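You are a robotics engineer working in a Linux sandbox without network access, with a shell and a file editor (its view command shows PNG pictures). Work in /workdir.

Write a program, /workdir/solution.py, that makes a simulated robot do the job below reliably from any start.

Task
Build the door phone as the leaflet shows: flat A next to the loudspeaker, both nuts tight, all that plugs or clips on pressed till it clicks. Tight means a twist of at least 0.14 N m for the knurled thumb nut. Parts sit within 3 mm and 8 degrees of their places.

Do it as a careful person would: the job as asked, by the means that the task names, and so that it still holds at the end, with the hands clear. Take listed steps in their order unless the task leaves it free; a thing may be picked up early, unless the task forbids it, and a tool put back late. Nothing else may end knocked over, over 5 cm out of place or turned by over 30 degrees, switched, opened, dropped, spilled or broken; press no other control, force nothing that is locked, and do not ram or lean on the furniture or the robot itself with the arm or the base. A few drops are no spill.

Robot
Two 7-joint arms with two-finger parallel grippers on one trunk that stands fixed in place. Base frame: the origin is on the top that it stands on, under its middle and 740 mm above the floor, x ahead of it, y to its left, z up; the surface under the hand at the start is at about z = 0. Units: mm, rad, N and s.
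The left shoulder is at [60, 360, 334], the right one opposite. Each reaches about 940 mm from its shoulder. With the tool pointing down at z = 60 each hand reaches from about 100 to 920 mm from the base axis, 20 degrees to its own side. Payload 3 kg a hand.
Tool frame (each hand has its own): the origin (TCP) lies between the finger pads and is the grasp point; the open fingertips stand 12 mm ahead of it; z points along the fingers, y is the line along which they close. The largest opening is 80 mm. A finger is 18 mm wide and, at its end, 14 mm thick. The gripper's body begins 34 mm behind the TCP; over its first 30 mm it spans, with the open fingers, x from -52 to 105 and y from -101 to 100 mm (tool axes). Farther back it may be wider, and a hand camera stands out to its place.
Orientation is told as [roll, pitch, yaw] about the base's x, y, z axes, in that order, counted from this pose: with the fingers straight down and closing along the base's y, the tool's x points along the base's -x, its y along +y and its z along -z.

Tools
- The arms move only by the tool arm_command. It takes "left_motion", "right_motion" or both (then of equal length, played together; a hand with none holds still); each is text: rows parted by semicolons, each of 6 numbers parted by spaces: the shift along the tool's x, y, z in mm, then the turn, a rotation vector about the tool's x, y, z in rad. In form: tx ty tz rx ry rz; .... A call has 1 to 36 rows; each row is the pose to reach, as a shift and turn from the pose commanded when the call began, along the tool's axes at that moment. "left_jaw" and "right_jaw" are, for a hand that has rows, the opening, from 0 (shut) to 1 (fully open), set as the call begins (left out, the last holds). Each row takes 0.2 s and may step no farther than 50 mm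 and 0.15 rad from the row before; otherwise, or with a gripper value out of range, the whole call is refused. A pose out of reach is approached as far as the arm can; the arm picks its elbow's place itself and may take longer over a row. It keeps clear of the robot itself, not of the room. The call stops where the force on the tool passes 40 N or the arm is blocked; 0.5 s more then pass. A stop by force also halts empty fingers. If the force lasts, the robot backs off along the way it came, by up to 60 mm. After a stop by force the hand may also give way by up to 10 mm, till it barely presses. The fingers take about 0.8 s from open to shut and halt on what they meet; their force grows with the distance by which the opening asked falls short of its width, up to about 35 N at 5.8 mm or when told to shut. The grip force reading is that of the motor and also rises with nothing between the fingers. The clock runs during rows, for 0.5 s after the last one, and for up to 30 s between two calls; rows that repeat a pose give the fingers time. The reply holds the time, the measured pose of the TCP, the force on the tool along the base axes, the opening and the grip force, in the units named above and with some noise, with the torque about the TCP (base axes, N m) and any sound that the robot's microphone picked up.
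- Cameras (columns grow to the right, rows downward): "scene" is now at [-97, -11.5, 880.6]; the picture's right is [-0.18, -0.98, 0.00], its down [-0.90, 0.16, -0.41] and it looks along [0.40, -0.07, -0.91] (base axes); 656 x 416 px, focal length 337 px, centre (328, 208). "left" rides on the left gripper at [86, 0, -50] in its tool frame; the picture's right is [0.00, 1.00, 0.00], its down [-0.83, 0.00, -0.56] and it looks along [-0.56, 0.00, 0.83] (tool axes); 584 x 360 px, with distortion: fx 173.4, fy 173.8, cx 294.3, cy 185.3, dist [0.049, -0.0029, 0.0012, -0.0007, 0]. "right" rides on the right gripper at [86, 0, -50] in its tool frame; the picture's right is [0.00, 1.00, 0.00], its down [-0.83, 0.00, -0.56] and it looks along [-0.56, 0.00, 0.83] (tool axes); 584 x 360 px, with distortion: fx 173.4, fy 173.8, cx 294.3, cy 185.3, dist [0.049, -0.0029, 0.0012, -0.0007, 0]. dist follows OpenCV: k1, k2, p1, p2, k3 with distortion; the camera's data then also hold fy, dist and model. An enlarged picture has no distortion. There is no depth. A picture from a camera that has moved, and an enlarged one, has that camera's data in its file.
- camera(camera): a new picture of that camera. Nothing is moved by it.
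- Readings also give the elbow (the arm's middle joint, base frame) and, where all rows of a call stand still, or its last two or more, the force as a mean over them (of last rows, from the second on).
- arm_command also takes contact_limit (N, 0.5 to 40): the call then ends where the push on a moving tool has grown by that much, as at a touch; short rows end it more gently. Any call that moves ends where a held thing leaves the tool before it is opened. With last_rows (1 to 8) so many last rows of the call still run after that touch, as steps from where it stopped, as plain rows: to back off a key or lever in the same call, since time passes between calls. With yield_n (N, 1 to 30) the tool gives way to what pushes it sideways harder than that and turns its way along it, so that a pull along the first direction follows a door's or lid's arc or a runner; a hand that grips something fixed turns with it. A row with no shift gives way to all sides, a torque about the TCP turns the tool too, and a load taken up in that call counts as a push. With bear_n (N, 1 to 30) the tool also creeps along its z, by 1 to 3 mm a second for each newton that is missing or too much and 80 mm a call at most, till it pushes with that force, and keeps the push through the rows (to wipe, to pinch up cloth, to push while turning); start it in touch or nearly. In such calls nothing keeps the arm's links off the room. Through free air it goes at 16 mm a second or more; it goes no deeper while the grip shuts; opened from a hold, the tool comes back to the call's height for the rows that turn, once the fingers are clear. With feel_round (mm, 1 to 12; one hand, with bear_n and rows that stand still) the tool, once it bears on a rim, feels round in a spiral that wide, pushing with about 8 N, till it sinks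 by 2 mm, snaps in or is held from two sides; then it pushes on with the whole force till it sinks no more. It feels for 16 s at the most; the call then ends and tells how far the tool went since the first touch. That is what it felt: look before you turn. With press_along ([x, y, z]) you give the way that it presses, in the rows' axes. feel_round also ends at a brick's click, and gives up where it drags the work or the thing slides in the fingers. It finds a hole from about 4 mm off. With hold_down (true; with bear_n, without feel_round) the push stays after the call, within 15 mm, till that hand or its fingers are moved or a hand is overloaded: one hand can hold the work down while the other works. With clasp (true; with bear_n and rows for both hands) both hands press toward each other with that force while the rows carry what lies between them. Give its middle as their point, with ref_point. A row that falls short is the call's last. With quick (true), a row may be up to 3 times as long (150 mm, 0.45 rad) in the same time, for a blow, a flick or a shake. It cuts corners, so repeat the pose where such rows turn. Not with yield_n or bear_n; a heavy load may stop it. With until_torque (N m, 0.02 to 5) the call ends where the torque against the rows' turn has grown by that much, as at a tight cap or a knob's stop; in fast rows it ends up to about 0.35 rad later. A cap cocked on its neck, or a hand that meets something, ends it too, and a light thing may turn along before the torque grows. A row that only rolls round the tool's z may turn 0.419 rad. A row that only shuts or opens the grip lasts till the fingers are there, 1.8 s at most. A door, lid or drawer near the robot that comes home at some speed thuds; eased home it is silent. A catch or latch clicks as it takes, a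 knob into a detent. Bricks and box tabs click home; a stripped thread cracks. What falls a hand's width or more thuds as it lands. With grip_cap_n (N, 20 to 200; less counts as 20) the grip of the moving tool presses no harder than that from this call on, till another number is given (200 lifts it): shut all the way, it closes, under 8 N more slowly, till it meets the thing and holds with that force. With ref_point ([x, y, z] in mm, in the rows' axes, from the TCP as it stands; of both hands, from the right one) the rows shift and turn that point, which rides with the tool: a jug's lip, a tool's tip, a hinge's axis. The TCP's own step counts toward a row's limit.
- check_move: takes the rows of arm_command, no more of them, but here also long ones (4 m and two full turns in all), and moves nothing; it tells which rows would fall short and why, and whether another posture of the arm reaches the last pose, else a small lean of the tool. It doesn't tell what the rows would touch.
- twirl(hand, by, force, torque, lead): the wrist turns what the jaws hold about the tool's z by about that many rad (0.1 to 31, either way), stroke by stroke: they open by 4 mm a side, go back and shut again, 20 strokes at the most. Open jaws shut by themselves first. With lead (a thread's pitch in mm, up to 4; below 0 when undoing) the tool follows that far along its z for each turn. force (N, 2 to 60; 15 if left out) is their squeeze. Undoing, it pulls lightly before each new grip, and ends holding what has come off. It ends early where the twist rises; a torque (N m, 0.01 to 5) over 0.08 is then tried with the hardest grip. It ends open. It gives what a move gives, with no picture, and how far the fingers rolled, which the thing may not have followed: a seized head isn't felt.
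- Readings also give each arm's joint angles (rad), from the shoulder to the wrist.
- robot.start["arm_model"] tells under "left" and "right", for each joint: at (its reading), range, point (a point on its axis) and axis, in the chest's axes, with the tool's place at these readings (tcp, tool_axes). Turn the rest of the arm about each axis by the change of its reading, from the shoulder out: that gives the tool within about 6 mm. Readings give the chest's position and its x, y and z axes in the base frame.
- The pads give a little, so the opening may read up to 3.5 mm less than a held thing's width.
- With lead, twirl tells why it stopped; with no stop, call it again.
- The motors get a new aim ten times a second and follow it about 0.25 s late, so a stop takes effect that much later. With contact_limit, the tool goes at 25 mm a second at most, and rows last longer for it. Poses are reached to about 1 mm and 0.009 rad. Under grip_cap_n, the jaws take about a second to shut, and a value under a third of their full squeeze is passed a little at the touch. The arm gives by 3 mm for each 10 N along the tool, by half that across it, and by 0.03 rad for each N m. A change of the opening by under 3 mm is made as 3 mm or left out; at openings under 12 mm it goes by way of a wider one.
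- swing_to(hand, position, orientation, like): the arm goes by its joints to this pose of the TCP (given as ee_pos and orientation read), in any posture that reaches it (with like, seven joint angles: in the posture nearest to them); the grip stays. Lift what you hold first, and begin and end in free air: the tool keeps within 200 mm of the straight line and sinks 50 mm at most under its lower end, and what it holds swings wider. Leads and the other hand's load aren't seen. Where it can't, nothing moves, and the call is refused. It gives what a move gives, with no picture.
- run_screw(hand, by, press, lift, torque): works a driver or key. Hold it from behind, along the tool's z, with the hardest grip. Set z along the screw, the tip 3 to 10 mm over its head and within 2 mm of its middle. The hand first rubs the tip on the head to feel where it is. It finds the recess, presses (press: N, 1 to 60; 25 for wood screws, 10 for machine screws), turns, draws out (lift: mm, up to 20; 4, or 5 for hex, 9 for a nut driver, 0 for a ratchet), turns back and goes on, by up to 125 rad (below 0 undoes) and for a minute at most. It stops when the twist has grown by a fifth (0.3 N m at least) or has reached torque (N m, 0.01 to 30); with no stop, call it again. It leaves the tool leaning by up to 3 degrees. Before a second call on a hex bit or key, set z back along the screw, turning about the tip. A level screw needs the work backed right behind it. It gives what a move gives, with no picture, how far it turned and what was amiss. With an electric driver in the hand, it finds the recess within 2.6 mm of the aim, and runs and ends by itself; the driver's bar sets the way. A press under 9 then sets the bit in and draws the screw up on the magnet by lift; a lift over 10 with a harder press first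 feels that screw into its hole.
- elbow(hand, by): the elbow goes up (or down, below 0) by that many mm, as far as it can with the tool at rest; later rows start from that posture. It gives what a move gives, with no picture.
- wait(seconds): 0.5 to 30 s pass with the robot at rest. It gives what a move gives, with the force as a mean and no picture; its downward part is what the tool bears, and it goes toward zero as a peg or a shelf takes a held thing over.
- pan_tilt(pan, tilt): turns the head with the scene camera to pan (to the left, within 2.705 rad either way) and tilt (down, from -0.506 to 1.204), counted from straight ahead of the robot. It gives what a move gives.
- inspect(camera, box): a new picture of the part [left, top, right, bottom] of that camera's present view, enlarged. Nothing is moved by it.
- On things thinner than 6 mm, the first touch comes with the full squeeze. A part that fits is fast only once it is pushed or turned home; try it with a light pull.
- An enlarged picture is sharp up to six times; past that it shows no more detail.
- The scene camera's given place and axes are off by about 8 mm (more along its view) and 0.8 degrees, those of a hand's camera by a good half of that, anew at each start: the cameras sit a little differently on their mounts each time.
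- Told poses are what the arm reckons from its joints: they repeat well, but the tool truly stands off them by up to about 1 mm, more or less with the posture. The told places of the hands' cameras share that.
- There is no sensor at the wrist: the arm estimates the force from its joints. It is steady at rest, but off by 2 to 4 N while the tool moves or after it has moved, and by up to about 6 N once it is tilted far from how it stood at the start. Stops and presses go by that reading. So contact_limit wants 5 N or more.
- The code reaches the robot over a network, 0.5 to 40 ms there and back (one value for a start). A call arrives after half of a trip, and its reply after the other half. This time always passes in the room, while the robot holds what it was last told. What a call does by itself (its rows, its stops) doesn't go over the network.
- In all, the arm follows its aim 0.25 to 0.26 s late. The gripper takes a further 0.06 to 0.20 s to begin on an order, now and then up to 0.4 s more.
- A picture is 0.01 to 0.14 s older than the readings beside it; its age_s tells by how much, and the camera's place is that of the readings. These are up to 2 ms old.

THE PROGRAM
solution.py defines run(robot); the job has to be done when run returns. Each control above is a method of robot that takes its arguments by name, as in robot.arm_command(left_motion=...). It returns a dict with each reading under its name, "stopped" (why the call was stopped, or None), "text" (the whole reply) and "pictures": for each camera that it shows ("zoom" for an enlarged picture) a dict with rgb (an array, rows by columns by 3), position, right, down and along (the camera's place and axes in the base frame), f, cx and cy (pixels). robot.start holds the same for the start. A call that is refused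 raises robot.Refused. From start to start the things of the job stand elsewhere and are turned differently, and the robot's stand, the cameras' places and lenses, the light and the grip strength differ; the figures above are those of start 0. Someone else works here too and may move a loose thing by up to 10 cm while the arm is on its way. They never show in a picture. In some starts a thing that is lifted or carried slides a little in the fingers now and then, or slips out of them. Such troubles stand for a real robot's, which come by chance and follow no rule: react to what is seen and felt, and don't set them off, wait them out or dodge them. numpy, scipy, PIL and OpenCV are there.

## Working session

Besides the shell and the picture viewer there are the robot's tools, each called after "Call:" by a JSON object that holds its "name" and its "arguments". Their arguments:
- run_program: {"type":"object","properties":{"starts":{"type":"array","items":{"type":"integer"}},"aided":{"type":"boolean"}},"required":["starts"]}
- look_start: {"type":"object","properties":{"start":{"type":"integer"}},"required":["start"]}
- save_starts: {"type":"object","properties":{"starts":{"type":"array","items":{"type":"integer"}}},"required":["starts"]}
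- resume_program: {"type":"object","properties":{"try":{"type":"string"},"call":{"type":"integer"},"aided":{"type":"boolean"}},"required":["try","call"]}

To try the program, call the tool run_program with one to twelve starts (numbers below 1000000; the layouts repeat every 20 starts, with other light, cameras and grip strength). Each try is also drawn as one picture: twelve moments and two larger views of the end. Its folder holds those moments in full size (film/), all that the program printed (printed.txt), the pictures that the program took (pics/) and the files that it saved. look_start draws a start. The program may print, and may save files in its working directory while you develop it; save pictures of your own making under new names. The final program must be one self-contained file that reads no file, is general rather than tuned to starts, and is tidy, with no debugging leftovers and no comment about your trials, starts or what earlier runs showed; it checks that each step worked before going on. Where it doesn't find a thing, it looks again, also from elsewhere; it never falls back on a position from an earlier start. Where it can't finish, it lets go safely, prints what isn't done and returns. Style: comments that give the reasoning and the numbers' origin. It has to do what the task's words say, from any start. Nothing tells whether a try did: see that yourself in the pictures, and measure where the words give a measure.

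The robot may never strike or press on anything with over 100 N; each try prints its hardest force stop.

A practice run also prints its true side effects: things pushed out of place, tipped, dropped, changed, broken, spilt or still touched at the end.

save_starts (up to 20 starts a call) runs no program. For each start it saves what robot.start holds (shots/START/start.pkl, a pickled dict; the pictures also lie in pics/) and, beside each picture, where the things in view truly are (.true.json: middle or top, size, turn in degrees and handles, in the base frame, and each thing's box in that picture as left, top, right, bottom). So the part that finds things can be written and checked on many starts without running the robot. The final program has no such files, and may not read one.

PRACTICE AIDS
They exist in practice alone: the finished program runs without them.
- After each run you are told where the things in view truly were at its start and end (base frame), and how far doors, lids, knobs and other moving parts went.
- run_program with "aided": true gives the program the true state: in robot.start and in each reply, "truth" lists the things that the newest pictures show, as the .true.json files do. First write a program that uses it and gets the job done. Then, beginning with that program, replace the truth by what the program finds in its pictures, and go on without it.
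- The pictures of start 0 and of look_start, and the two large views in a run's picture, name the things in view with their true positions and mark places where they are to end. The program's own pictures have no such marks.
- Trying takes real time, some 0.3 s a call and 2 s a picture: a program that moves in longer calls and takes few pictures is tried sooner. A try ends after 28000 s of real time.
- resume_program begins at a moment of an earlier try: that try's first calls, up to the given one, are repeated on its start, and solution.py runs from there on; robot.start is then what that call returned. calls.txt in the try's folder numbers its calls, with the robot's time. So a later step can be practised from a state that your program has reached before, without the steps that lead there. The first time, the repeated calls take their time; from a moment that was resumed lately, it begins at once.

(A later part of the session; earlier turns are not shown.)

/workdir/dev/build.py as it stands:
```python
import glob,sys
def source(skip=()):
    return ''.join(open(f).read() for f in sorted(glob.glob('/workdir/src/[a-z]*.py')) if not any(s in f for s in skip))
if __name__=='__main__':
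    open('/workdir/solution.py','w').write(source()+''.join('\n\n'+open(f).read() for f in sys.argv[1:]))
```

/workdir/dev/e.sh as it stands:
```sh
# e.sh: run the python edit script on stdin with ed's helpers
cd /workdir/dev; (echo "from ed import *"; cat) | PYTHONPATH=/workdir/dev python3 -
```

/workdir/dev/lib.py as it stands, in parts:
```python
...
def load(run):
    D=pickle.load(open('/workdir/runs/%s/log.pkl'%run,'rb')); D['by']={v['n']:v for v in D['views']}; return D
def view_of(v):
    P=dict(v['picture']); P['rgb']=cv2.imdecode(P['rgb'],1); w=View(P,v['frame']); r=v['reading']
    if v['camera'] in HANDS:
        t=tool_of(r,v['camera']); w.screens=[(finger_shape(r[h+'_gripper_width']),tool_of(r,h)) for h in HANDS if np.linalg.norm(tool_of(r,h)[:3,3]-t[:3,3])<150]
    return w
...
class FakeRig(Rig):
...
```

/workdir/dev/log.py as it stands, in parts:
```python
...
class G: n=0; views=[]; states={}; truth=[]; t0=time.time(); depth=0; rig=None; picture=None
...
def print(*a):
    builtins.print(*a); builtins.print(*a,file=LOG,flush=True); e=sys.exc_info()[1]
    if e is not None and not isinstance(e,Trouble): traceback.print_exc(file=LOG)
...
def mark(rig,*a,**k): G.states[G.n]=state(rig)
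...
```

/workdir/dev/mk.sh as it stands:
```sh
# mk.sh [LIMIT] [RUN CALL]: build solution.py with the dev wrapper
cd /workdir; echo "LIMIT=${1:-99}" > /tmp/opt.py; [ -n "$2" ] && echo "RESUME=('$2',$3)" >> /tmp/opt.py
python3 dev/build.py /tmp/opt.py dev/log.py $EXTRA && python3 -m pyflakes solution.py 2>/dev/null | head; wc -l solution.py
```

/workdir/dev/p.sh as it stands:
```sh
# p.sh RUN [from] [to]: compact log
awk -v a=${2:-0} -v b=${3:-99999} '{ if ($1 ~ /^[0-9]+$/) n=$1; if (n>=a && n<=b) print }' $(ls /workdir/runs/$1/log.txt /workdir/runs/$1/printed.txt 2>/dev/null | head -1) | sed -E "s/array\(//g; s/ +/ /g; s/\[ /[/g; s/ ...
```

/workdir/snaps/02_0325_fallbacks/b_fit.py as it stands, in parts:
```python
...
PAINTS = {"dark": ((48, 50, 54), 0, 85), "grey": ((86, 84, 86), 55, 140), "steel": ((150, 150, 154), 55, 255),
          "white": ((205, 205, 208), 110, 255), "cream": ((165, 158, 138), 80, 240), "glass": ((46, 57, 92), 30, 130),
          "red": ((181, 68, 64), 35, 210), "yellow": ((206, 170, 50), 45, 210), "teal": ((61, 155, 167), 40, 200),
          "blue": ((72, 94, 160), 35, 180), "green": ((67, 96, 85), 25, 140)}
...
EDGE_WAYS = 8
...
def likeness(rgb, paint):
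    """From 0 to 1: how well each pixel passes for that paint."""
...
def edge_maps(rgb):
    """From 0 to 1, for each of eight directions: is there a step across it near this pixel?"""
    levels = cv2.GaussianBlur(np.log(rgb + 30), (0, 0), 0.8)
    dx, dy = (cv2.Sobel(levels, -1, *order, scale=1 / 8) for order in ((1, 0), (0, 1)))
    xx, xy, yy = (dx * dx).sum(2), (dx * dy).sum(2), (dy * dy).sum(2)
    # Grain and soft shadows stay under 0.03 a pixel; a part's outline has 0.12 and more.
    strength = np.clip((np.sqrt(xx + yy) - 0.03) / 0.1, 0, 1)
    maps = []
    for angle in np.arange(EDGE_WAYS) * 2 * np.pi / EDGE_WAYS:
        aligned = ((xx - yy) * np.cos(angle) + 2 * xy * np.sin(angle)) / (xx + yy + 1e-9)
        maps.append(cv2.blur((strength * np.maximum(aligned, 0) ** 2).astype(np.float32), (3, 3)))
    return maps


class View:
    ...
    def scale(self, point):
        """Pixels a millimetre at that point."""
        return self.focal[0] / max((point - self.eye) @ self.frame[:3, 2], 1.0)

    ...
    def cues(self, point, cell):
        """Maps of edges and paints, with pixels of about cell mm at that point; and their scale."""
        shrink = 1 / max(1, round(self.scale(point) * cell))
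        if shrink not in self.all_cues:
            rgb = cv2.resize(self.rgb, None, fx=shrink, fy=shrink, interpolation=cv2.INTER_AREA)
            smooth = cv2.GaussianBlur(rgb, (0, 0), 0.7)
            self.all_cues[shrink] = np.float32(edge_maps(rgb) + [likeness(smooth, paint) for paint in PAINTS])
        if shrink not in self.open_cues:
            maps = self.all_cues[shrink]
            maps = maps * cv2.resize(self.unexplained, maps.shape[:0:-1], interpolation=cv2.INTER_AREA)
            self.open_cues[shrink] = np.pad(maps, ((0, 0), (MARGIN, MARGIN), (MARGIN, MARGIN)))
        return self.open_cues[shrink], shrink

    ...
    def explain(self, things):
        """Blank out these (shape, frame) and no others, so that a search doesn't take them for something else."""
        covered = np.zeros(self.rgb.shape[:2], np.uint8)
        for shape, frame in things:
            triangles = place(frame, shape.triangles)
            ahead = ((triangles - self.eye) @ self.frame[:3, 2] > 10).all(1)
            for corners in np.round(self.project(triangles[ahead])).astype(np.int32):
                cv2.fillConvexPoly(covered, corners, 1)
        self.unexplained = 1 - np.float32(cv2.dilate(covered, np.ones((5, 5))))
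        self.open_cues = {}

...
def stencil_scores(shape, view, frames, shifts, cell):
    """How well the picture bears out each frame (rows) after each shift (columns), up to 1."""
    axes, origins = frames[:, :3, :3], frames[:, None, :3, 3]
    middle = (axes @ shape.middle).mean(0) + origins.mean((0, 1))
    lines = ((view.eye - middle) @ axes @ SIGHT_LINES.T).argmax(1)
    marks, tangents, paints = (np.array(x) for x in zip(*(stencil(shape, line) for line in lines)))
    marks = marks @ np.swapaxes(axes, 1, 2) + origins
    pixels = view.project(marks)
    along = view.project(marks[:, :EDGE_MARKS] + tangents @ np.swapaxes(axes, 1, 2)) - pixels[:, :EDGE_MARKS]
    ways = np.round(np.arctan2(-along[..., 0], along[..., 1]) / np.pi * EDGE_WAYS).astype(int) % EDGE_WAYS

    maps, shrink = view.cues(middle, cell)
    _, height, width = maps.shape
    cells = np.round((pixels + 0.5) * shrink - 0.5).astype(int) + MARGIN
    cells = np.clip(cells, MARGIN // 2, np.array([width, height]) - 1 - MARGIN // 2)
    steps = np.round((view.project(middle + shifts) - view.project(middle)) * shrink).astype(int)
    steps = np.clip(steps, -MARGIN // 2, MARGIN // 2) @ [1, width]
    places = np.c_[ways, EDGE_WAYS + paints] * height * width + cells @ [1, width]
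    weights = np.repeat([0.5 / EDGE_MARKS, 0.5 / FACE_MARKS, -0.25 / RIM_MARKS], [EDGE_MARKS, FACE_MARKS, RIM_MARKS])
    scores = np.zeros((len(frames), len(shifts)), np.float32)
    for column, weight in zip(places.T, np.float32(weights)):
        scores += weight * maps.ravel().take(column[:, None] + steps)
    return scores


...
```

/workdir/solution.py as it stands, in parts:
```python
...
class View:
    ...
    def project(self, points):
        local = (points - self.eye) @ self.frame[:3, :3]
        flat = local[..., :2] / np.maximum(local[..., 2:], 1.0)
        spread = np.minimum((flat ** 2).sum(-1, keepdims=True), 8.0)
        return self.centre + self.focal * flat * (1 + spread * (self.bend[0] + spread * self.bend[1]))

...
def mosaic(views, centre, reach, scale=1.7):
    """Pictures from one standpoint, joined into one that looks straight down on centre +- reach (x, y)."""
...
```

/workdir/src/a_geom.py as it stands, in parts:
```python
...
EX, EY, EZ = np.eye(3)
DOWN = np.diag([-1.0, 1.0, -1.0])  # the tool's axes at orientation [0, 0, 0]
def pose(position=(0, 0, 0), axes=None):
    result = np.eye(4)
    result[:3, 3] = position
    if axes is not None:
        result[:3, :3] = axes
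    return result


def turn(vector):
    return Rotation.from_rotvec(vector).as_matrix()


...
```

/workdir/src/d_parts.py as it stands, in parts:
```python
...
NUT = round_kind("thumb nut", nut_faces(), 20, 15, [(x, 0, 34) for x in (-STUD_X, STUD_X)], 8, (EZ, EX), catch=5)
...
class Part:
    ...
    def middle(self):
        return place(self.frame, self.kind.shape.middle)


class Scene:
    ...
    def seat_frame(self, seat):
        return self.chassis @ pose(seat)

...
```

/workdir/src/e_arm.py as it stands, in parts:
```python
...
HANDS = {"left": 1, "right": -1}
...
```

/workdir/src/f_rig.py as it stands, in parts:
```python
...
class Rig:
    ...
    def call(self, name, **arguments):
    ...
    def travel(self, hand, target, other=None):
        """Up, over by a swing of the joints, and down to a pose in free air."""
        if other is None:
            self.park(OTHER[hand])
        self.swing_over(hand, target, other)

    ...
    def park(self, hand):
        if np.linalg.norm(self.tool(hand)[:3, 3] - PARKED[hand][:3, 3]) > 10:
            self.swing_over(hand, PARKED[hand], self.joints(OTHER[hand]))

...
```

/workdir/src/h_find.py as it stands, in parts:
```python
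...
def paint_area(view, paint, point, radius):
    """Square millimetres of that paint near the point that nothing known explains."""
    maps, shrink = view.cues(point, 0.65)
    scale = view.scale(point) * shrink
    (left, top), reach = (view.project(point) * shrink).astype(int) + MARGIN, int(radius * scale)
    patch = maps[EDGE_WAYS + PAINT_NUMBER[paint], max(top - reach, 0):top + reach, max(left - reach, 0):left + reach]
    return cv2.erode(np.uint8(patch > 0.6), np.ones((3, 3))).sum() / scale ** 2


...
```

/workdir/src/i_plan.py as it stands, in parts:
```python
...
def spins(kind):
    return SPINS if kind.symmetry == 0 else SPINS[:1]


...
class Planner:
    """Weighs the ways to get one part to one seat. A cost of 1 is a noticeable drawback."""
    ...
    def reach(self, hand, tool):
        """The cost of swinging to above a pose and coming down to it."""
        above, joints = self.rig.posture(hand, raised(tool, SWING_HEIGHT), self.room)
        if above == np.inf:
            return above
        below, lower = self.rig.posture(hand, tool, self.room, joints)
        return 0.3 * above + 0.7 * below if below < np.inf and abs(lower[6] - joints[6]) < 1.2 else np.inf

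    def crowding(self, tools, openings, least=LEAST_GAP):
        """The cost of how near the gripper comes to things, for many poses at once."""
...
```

```bash
cd /workdir && W=150 bash dev/p.sh 034_start49 560 700 | grep -v " chassis " | head -60
```

```text
 562 864 hold 0.96 change [0.44 0.38 -0.29 0 0 0] err[0.9 0 -0.1] tilt 0/0
 562 864 == set_down (1399s)
 568 877 == take thumb nut (1420s)
 572 886 look l True True 0.74 [470.7 51.5 16.6] moved 0.8 err[-0.3 0.5 -0.4] tilt 0/0
 575 890 look l False True 0.73 [470.5 51.2 16.5] moved 0.4 err[-0.5 0.2 -0.5] tilt 0/0
 578 896 gripped l w19.2/20 open +12.0 lean 0/0 [0 0 15.75]
 581 897 hold 0.93 change [0.04 0.1 -0.46 0 0 0] err[-0.4 -0.1 -0.6] tilt 0/0
 581 897 == set_down (1449s)
 585 908 > arm_c l [440.5 81.2 24.7] F [-1.9 0.6 -0.8] TOUCH
 587 911 == take thumb nut (1469s)
 591 921 look l True True 0.70 [440.3 81.3 16.6] moved 0.7 err[1.3 0.3 -0.4] tilt 0/0
 593 925 look l False True 0.73 [440.6 81. 16.5] moved 0.5 err[1.6 0 -0.5] tilt 0/0
 596 931 gripped l w19.0/20 open +12.0 lean 0/0 [0 0 15.75]
 599 933 hold 0.96 change [0.31 1.05 -0.48 0 0 0] err[1.2 0.3 -0.5] tilt 0/0
 599 933 == set_down (1501s)
 604 941 > arm_c l [470.5 111.6 24.8] F [-1.6 -0.9 -1.7] TOUCH
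 606 943 == take thumb nut (1515s)
 610 952 look l True True 0.70 [469.4 111.4 16.6] moved 1.1 err[0.4 0.4 -0.4] tilt 0/0
 612 956 look l False True 0.72 [469.2 111.1 16.3] moved 0.5 err[0.2 0.1 -0.7] tilt 0/0
 616 962 gripped l w19.2/20 open +12.0 lean 0/0 [0 0 15.75]
 619 964 hold 0.98 change [0.53 0.44 0.1 0 0 0] err[0.2 0.6 0.1] tilt 0/0
 619 964 == set_down (1543s)
 623 973 > arm_c l [439. 81.3 24.2] F [-0.9 -1.3 1.3] TOUCH
 625 976 == take thumb nut (1559s)
 630 987 look l True True 0.71 [439.7 80.7 16.7] moved 0.8 err[-0.3 -0.3 -0.3] tilt 0/0
 632 993 look l False True 0.72 [439.4 80.3 16.4] moved 0.6 err[-0.6 -0.7 -0.6] tilt 0/0
 635 998 gripped l w19.0/20 open +12.0 lean 0/0 [0 0 15.75]
 638 1000 hold 0.97 change [-0.18 -0.47 -0.43 0 0 0] err[0.2 0.1 -0.8] tilt 0/0
 638 1000 == set_down (1595s)
 644 1013 == take thumb nut (1613s)
 649 1024 look l True True 0.68 [440.7 20.7 16.7] moved 1.1 err[0.7 -0.3 -0.3] tilt 0/0
 651 1030 look l False True 0.72 [440.5 21. 16.5] moved 0.4 err[0.5 0 -0.5] tilt 0/0
 654 1036 gripped l w19.0/20 open +12.0 lean 0/0 [0 0 15.75]
 657 1038 hold 0.96 change [-0.03 -0.16 -0.02 0 0 0] err[1.1 0.6 -0.8] tilt 0/0
 657 1038 == set_down (1651s)
 662 1049 > arm_c l [440.8 81.5 24.4] F [-1.1 0.1 -1.] TOUCH
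 664 1052 == take thumb nut (1672s)
 669 1064 look l True True 0.75 [441.1 81.1 16.6] moved 0.7 err[0.1 0.1 -0.4] tilt 0/0
 671 1068 look l False True 0.74 [441.3 80.9 16.6] moved 0.3 err[0.3 -0.1 -0.4] tilt 0/0
 674 1074 gripped l w19.0/20 open +12.0 lean 0/0 [0 0 15.75]
 677 1076 hold 0.96 change [-0.08 -0.8 -0.2 0.01 0 0] err[0 0 -0.3] tilt 0/1
 677 1076 == set_down (1705s)
 683 1089 == take thumb nut (1723s)
 687 1097 look l True True 0.72 [440.9 140.6 16.7] moved 1.2 err[0.9 0.6 -0.3] tilt 0/0
 689 1101 look l False True 0.73 [441.2 140.7 16.3] moved 0.4 err[1.2 0.7 -0.7] tilt 0/0
 692 1107 gripped l w19.0/20 open +12.0 lean 0/0 [0 0 15.75]
 695 1109 hold 0.96 change [0.19 0.74 -0.56 0 0 0] err[1. 0.2 -0.4] tilt 0/0
 695 1109 == set_down (1751s)
 699 1119 > arm_c l [468.7 81.4 25.] F [-0.4 0 -0.7] TOUCH
```

```bash
cd /workdir && W=150 bash dev/p.sh 034_start49 520 562 | head -30; cd dev && cat > t1.py <<'EOF'
from lib import *
D=load('034_start49'); n=568; d=D['states'][n]; v=[v for v in D['views'] if v['n']<=n][-1]
rig=FakeRig(d,v['reading']); s=rig.scene
print(s.chassis); print([(p.kind.name,p.middle.round()) for p in s.loose])
p=[p for p in s.loose if p.kind is NUT][-1]
P=Planner(rig,p,NUT.seats[0]); hold=pose([0,0,15.75],DOWN)
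tools=s.seat_frame(NUT.seats[0])@spins(NUT)@hold
print(P.crowding(tools,(20,24)))
for h in HANDS: print(h,np.array([P.reach(h,t) for t in tools]))
EOF
OPENBLAS_NUM_THREADS=1 python3 t1.py
```

```text
 522 793 gripped l w19.0/20 open +12.0 lean 0/0 [0 0 15.75]
 525 795 hold 0.96 change [0.04 -0.63 -0.48 0 0 0] err[0.7 0.5 -0.8] tilt 0/0
 525 795 == set_down (1297s)
 530 806 > arm_c l [469.6 110.9 24.] F [-1.3 -1.7 -0.7] TOUCH
 532 809 == take thumb nut (1321s)
 536 817 look l True True 0.74 [470.3 110.8 16.6] moved 0.9 err[-0.7 -0.2 -0.4] tilt 0/0
 538 821 look l False True 0.74 [469.9 110.5 16.5] moved 0.5 err[-1.1 -0.5 -0.5] tilt 0/0
 541 827 gripped l w19.2/20 open +12.0 lean 0/0 [0 0 15.75]
 544 828 hold 0.93 change [0.14 -1.07 -0.23 0 0 0] err[0 0 -0.6] tilt 0/0
 544 828 == set_down (1347s)
 550 841 == take thumb nut (1364s)
 554 851 look l True True 0.71 [440.6 80.9 16.6] moved 1.3 err[0.6 -0.1 -0.4] tilt 0/0
 556 856 look l False True 0.72 [440.7 81. 16.3] moved 0.4 err[0.7 0 -0.7] tilt 0/0
 559 862 gripped l w19.2/20 open +12.0 lean 0/0 [0 0 15.75]
 562 864 hold 0.96 change [0.44 0.38 -0.29 0 0 0] err[0.9 0 -0.1] tilt 0/0
 562 864 == set_down (1399s)
[[  0.     1.    -0.   339.82]
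 [ -1.     0.    -0.    81.42]
 [ -0.     0.     1.     8.49]
 [  0.     0.     0.     1.  ]]
[('lens bezel', array([ 261., -332.,    6.])), ('thumb nut', array([402., -96.,  17.])), ('rain hood', array([335., 205.,  61.])), ('thumb nut', array([470.,  51.,  16.]))]
[inf inf inf inf inf inf inf inf inf inf inf inf inf inf inf inf inf inf inf inf inf inf inf inf]
left [2.51 2.7   inf 2.24 2.5  2.68  inf 2.24  inf 2.96 3.28 3.   2.52 2.77 2.25 2.44 2.51 2.75 2.25 2.44 2.51 2.72  inf 2.43]
right [0.12 0.4  1.68 0.4  0.   0.   0.   0.   0.   0.   0.   0.   0.   0.   0.   0.   0.   0.   0.   0.   0.   0.   0.   0.01]
```

```bash
cd /workdir/dev && cat > sv.py <<'EOF'
# survey mosaics from a run's log
from lib import *
def surveys(run):
    D=load(run); V=[v for v in D['views'] if v['half']==122]; out=[]
    for k in range(0,len(V)-5,6):
        T=V[k:k+6]; mid=np.mean([v['point'] for v in T],0)+[5,0,0]
        truth={}
        for v in T:
            for t in v['truth']: truth[(t['name'],tuple(np.round(t['centre'])))]=t
        out.append(dict(n=T[-1]['n'],tiles=T,mid=mid,state=T[-1]['state'],truth=list(truth.values())))
    return D,out
def mosaic_of(s): return mosaic([view_of(v) for v in s['tiles']],s['mid'],(235,390))
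if __name__=='__main__':
    D,S=surveys(sys.argv[1]); ims=[np.uint8(np.clip(mosaic_of(S[int(k)]).rgb[...,::-1],0,255)) for k in sys.argv[2:]]
    cv2.imwrite('/workdir/v/a.png',np.hstack(ims)); print([s['n'] for s in S])
EOF
OPENBLAS_NUM_THREADS=1 python3 sv.py 034_start49 0 1
```

```text
[27, 52, 61, 69, 77, 85]
```

View /workdir/v/a.png

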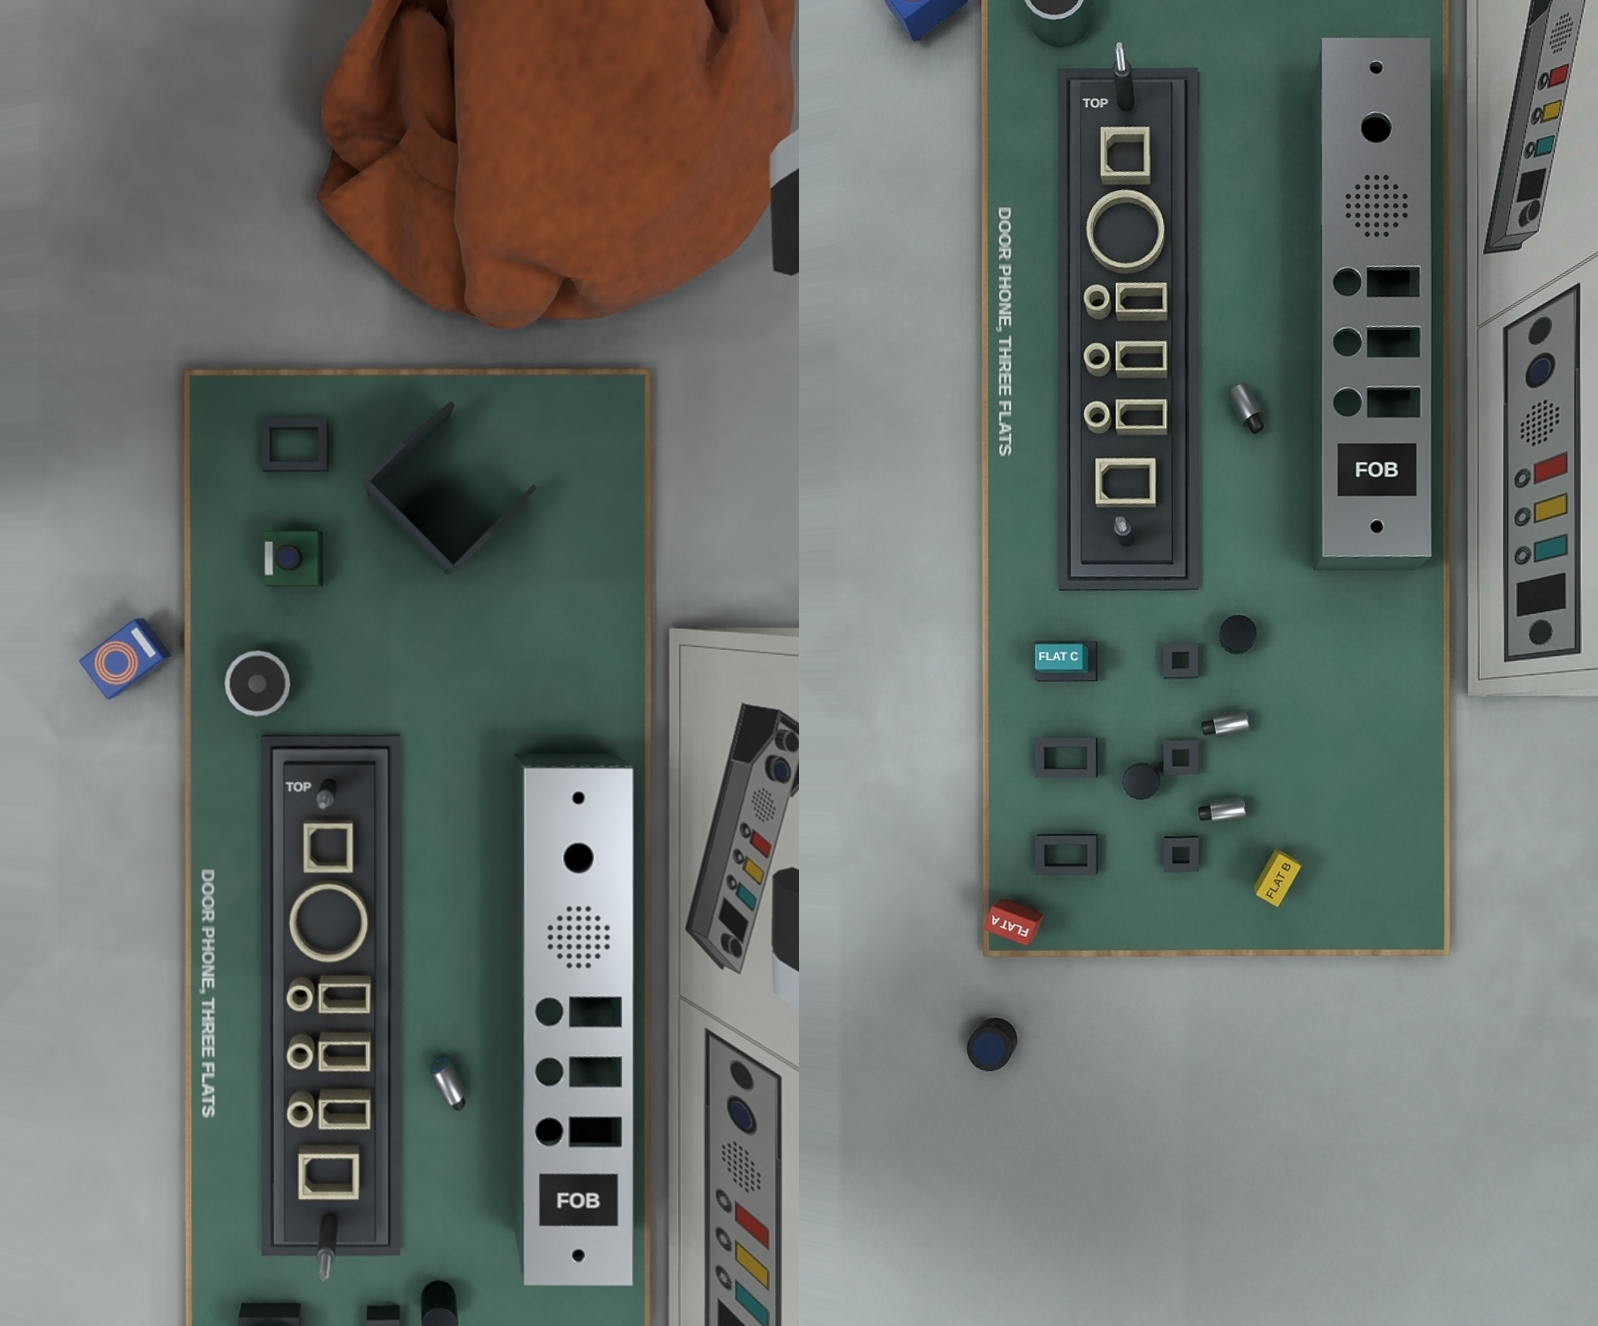

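```bash
cd /workdir/dev && cat > t2.py <<'EOF'
from sv import *
ims=[]
for run,pts in (('034_start46',[(277,-334,7),(525,173,15)]),('034_start50',[(405,-380,7),(525,119,15)])):
    D,S=surveys(run)
    for p in pts:
        for k in (1,3,5) if p[1]<0 else (0,):
            m=mosaic_of(S[k]); u=m.project(np.array(p,float)); 
            ims.append(cv2.resize(cv2.getRectSubPix(np.uint8(np.clip(m.rgb[...,::-1],0,255)),(150,150),tuple(map(float,u))),None,fx=2,fy=2,interpolation=cv2.INTER_CUBIC))
cv2.imwrite('/workdir/v/a.png',np.vstack([np.hstack(ims[:4]),np.hstack(ims[4:])]))
EOF
OPENBLAS_NUM_THREADS=1 python3 t2.py; ls; cat t_find.py | head -40
```

```text
__pycache__
base0.py
both.sh
build.py
cols.pkl
crops.py
d_cal.py
d_ch2.py
d_ch3.py
d_chassis.py
d_cover.py
d_fob.py
d_leaf.py
d_nests.py
d_parts.py
d_pl.py
d_sw.py
dims.py
e.sh
ed.py
found0.pkl
found1.pkl
found10.pkl
found12.pkl
found13.pkl
found16.pkl
found17.pkl
found2.pkl
found21.pkl
found23.pkl
found28.pkl
found3.pkl
found32.pkl
found37.pkl
found5.pkl
found8.pkl
kin.py
layouts.py
lib.py
log.py
mk.sh
mont.py
mounts.pkl
ov.py
p.sh
plans.sh
prep.py
prep_old.py
probe.py
rec.py
rect.py
rows0.pkl
rows21.pkl
set0.pkl
set1.pkl
set10.pkl
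set12.pkl
set13.pkl
set16.pkl
set17.pkl
set2.pkl
set21.pkl
set23.pkl
set28.pkl
set3.pkl
set32.pkl
set37.pkl
set5.pkl
set8.pkl
show_set.py
snap.sh
st_rows.py
sv.py
t1.py
t2.py
t_cal.py
t_cal2.py
t_col.py
t_find.py
t_gap.py
t_hand.py
t_hold.py
t_hood.py
t_plan.py
t_probe.py
t_prof.py
t_r.py
t_route.py
t_scene.py
t_search.py
t_shove.py
t_why.py
tr.py
x1.py
x2.py
x3.py
x4.py
x_data.py
x_fall.py
x_hood.py
x_survey.py
xb.py
from lib import *
def truth_name(k): return {'name plate A':'red','name plate B':'yellow','name plate C':'teal'}.get(k.name,k.name)
def parts_of(shape,view,frame):
    line=((view.eye-place(frame,shape.middle))@frame[:3,:3]@SIGHT_LINES.T).argmax(); marks,_,paints=stencil(shape,line)
    px=view.project(place(frame,marks[EDGE_MARKS:])); rgb=view.sample(px[None])[0]
    L=np.array([likeness(rgb[i],list(PAINTS)[p]) for i,p in enumerate(paints)]); return L[:FACE_MARKS].mean(),L[FACE_MARKS:].mean()
rows=[]
for s in sys.argv[1:]:
    D=pickle.load(open(f'/workdir/dev/set{s}.pkl','rb')); sc=Scene(); sc.chassis,sc.leaflet=D['chassis'],D['leaflet']; T=D['truth']; t0=time.time()
    V=[View(*v) for v in D['views']]; wanted=[k for k in KINDS for _ in k.seats]
    F=search(sc,V,wanted,place(sc.chassis,[0,23,0]),(200,540)); o=[]
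    def err(p):
        c=[t for t in T if truth_name(p.kind) in t['name']]
        t=min(c,key=lambda t:np.linalg.norm(p.middle-t['centre'])); return np.linalg.norm(p.middle-t['centre']),t
    for k in KINDS:
        for p in F:
            if p.kind is k:
                d,t=err(p); tilt=np.degrees(np.arccos(np.clip(p.frame[2,2],-1,1)))
                if d>2.5 or abs(tilt-t['tilt'])>5 or p.score<.52: o.append('%s %.2f'%(k.name.split()[-1][:4],p.score)+('(d%.0f)'%d if d>2.5 else '')+('(t%d/%d)'%(tilt,t['tilt']) if abs(tilt-t['tilt'])>5 else ''))
        if sum(p.kind is k for p in F)<len(k.seats): o.append('MISSING-'+k.name.split()[-1]+str([round(float(p.score),2) for p in search.doubtful if p.kind is k and err(p)[0]<12][-3:]))
    false=sorted([(round(float(p.score),2),p.kind.name.split()[-1]) for p in search.doubtful if err(p)[0]>15],reverse=True)[:3]
    print(s,'%.0fs'%(time.time()-t0),' '.join(o),'| false',false,flush=True)
    for p in search.doubtful:
        d,t=err(p); tilt=np.degrees(np.arccos(np.clip(p.frame[2,2],-1,1)))
        rows.append((int(s),p.kind.name,d,tilt-t['tilt'],p.found,p.painted,*parts_of(p.kind.shape,p.views[0],p.frame),p.frame))
    pickle.dump([(KINDS.index(p.kind),p.frame) for p in F],open(f'/workdir/dev/found{s}.pkl','wb'))
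pickle.dump(rows,open(f'/workdir/dev/rows{sys.argv[1]}.pkl','wb'))
```

View /workdir/v/a.png

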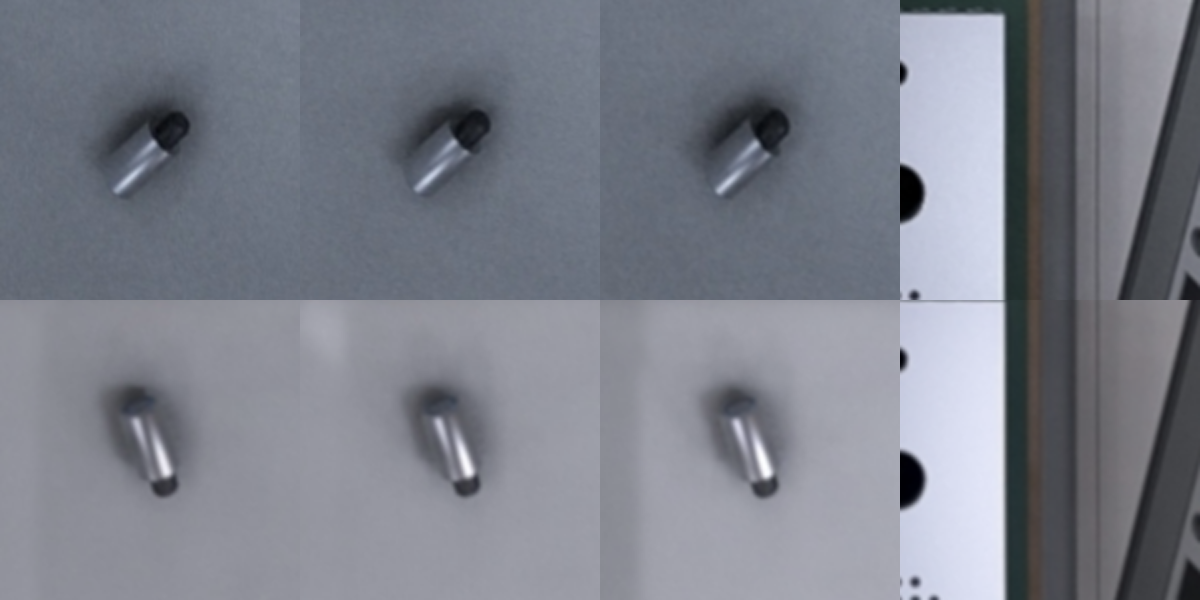

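```bash
cd /workdir
bash dev/e.sh <<'EOF'
sub('src/b_fit.py',
('''        """Maps of edges and paints, with pixels of about cell mm at that point; and their scale."""''',
 '''        """Maps of edges and paints (0 to 255), with pixels of about cell mm at that point; and their scale."""'''),
('''            self.all_cues[shrink] = np.float32(edge_maps(rgb) + [likeness(smooth, paint) for paint in PAINTS])
''','''            maps = itertools.chain(edge_maps(rgb), (likeness(smooth, paint) for paint in PAINTS))
            self.all_cues[shrink] = np.array([np.uint8(255 * one) for one in maps])
'''),
('''            maps = maps * cv2.resize(self.unexplained, maps.shape[:0:-1], interpolation=cv2.INTER_AREA)
''','''            maps = maps * cv2.resize(self.unexplained, maps.shape[:0:-1], interpolation=cv2.INTER_NEAREST)
'''),
('''        self.unexplained = 1 - np.float32(cv2.dilate(covered, np.ones((5, 5))))''','''        self.unexplained = 1 - cv2.dilate(covered, np.ones((5, 5)))'''),
('''    maps = []
    for angle in np.arange(EDGE_WAYS) * 2 * np.pi / EDGE_WAYS:
        aligned = ((xx - yy) * np.cos(angle) + 2 * xy * np.sin(angle)) / (xx + yy + 1e-9)
        maps.append(cv2.blur((strength * np.maximum(aligned, 0) ** 2).astype(np.float32), (3, 3)))
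    return maps
''','''    for angle in np.arange(EDGE_WAYS) * 2 * np.pi / EDGE_WAYS:
        aligned = ((xx - yy) * np.cos(angle) + 2 * xy * np.sin(angle)) / (xx + yy + 1e-9)
        yield cv2.blur((strength * np.clip(aligned, 0, 1) ** 2).astype(np.float32), (3, 3))
'''),
('''    for column, weight in zip(places.T, np.float32(weights)):''','''    for column, weight in zip(places.T, np.float32(weights / 255)):'''))
sub('src/h_find.py',("np.uint8(patch > 0.6)","np.uint8(patch > 150)"))
EOF
cat > dev/x_sv.py <<'EOF'
def survey(rig,views,anywhere=False): mark(rig)
def clear_hands(rig):
    if G.views: rig.call("pan_tilt",pan=0,tilt=-0.5); rig.call("camera",camera="scene"); rig.travel('right',pose([400,-420,420],turn(EY*-1.2)@DOWN))
    else:
        for hand in HANDS: rig.park(hand)
EOF
EXTRA=dev/x_sv.py bash dev/mk.sh 0
```

```text
2644 solution.py
```

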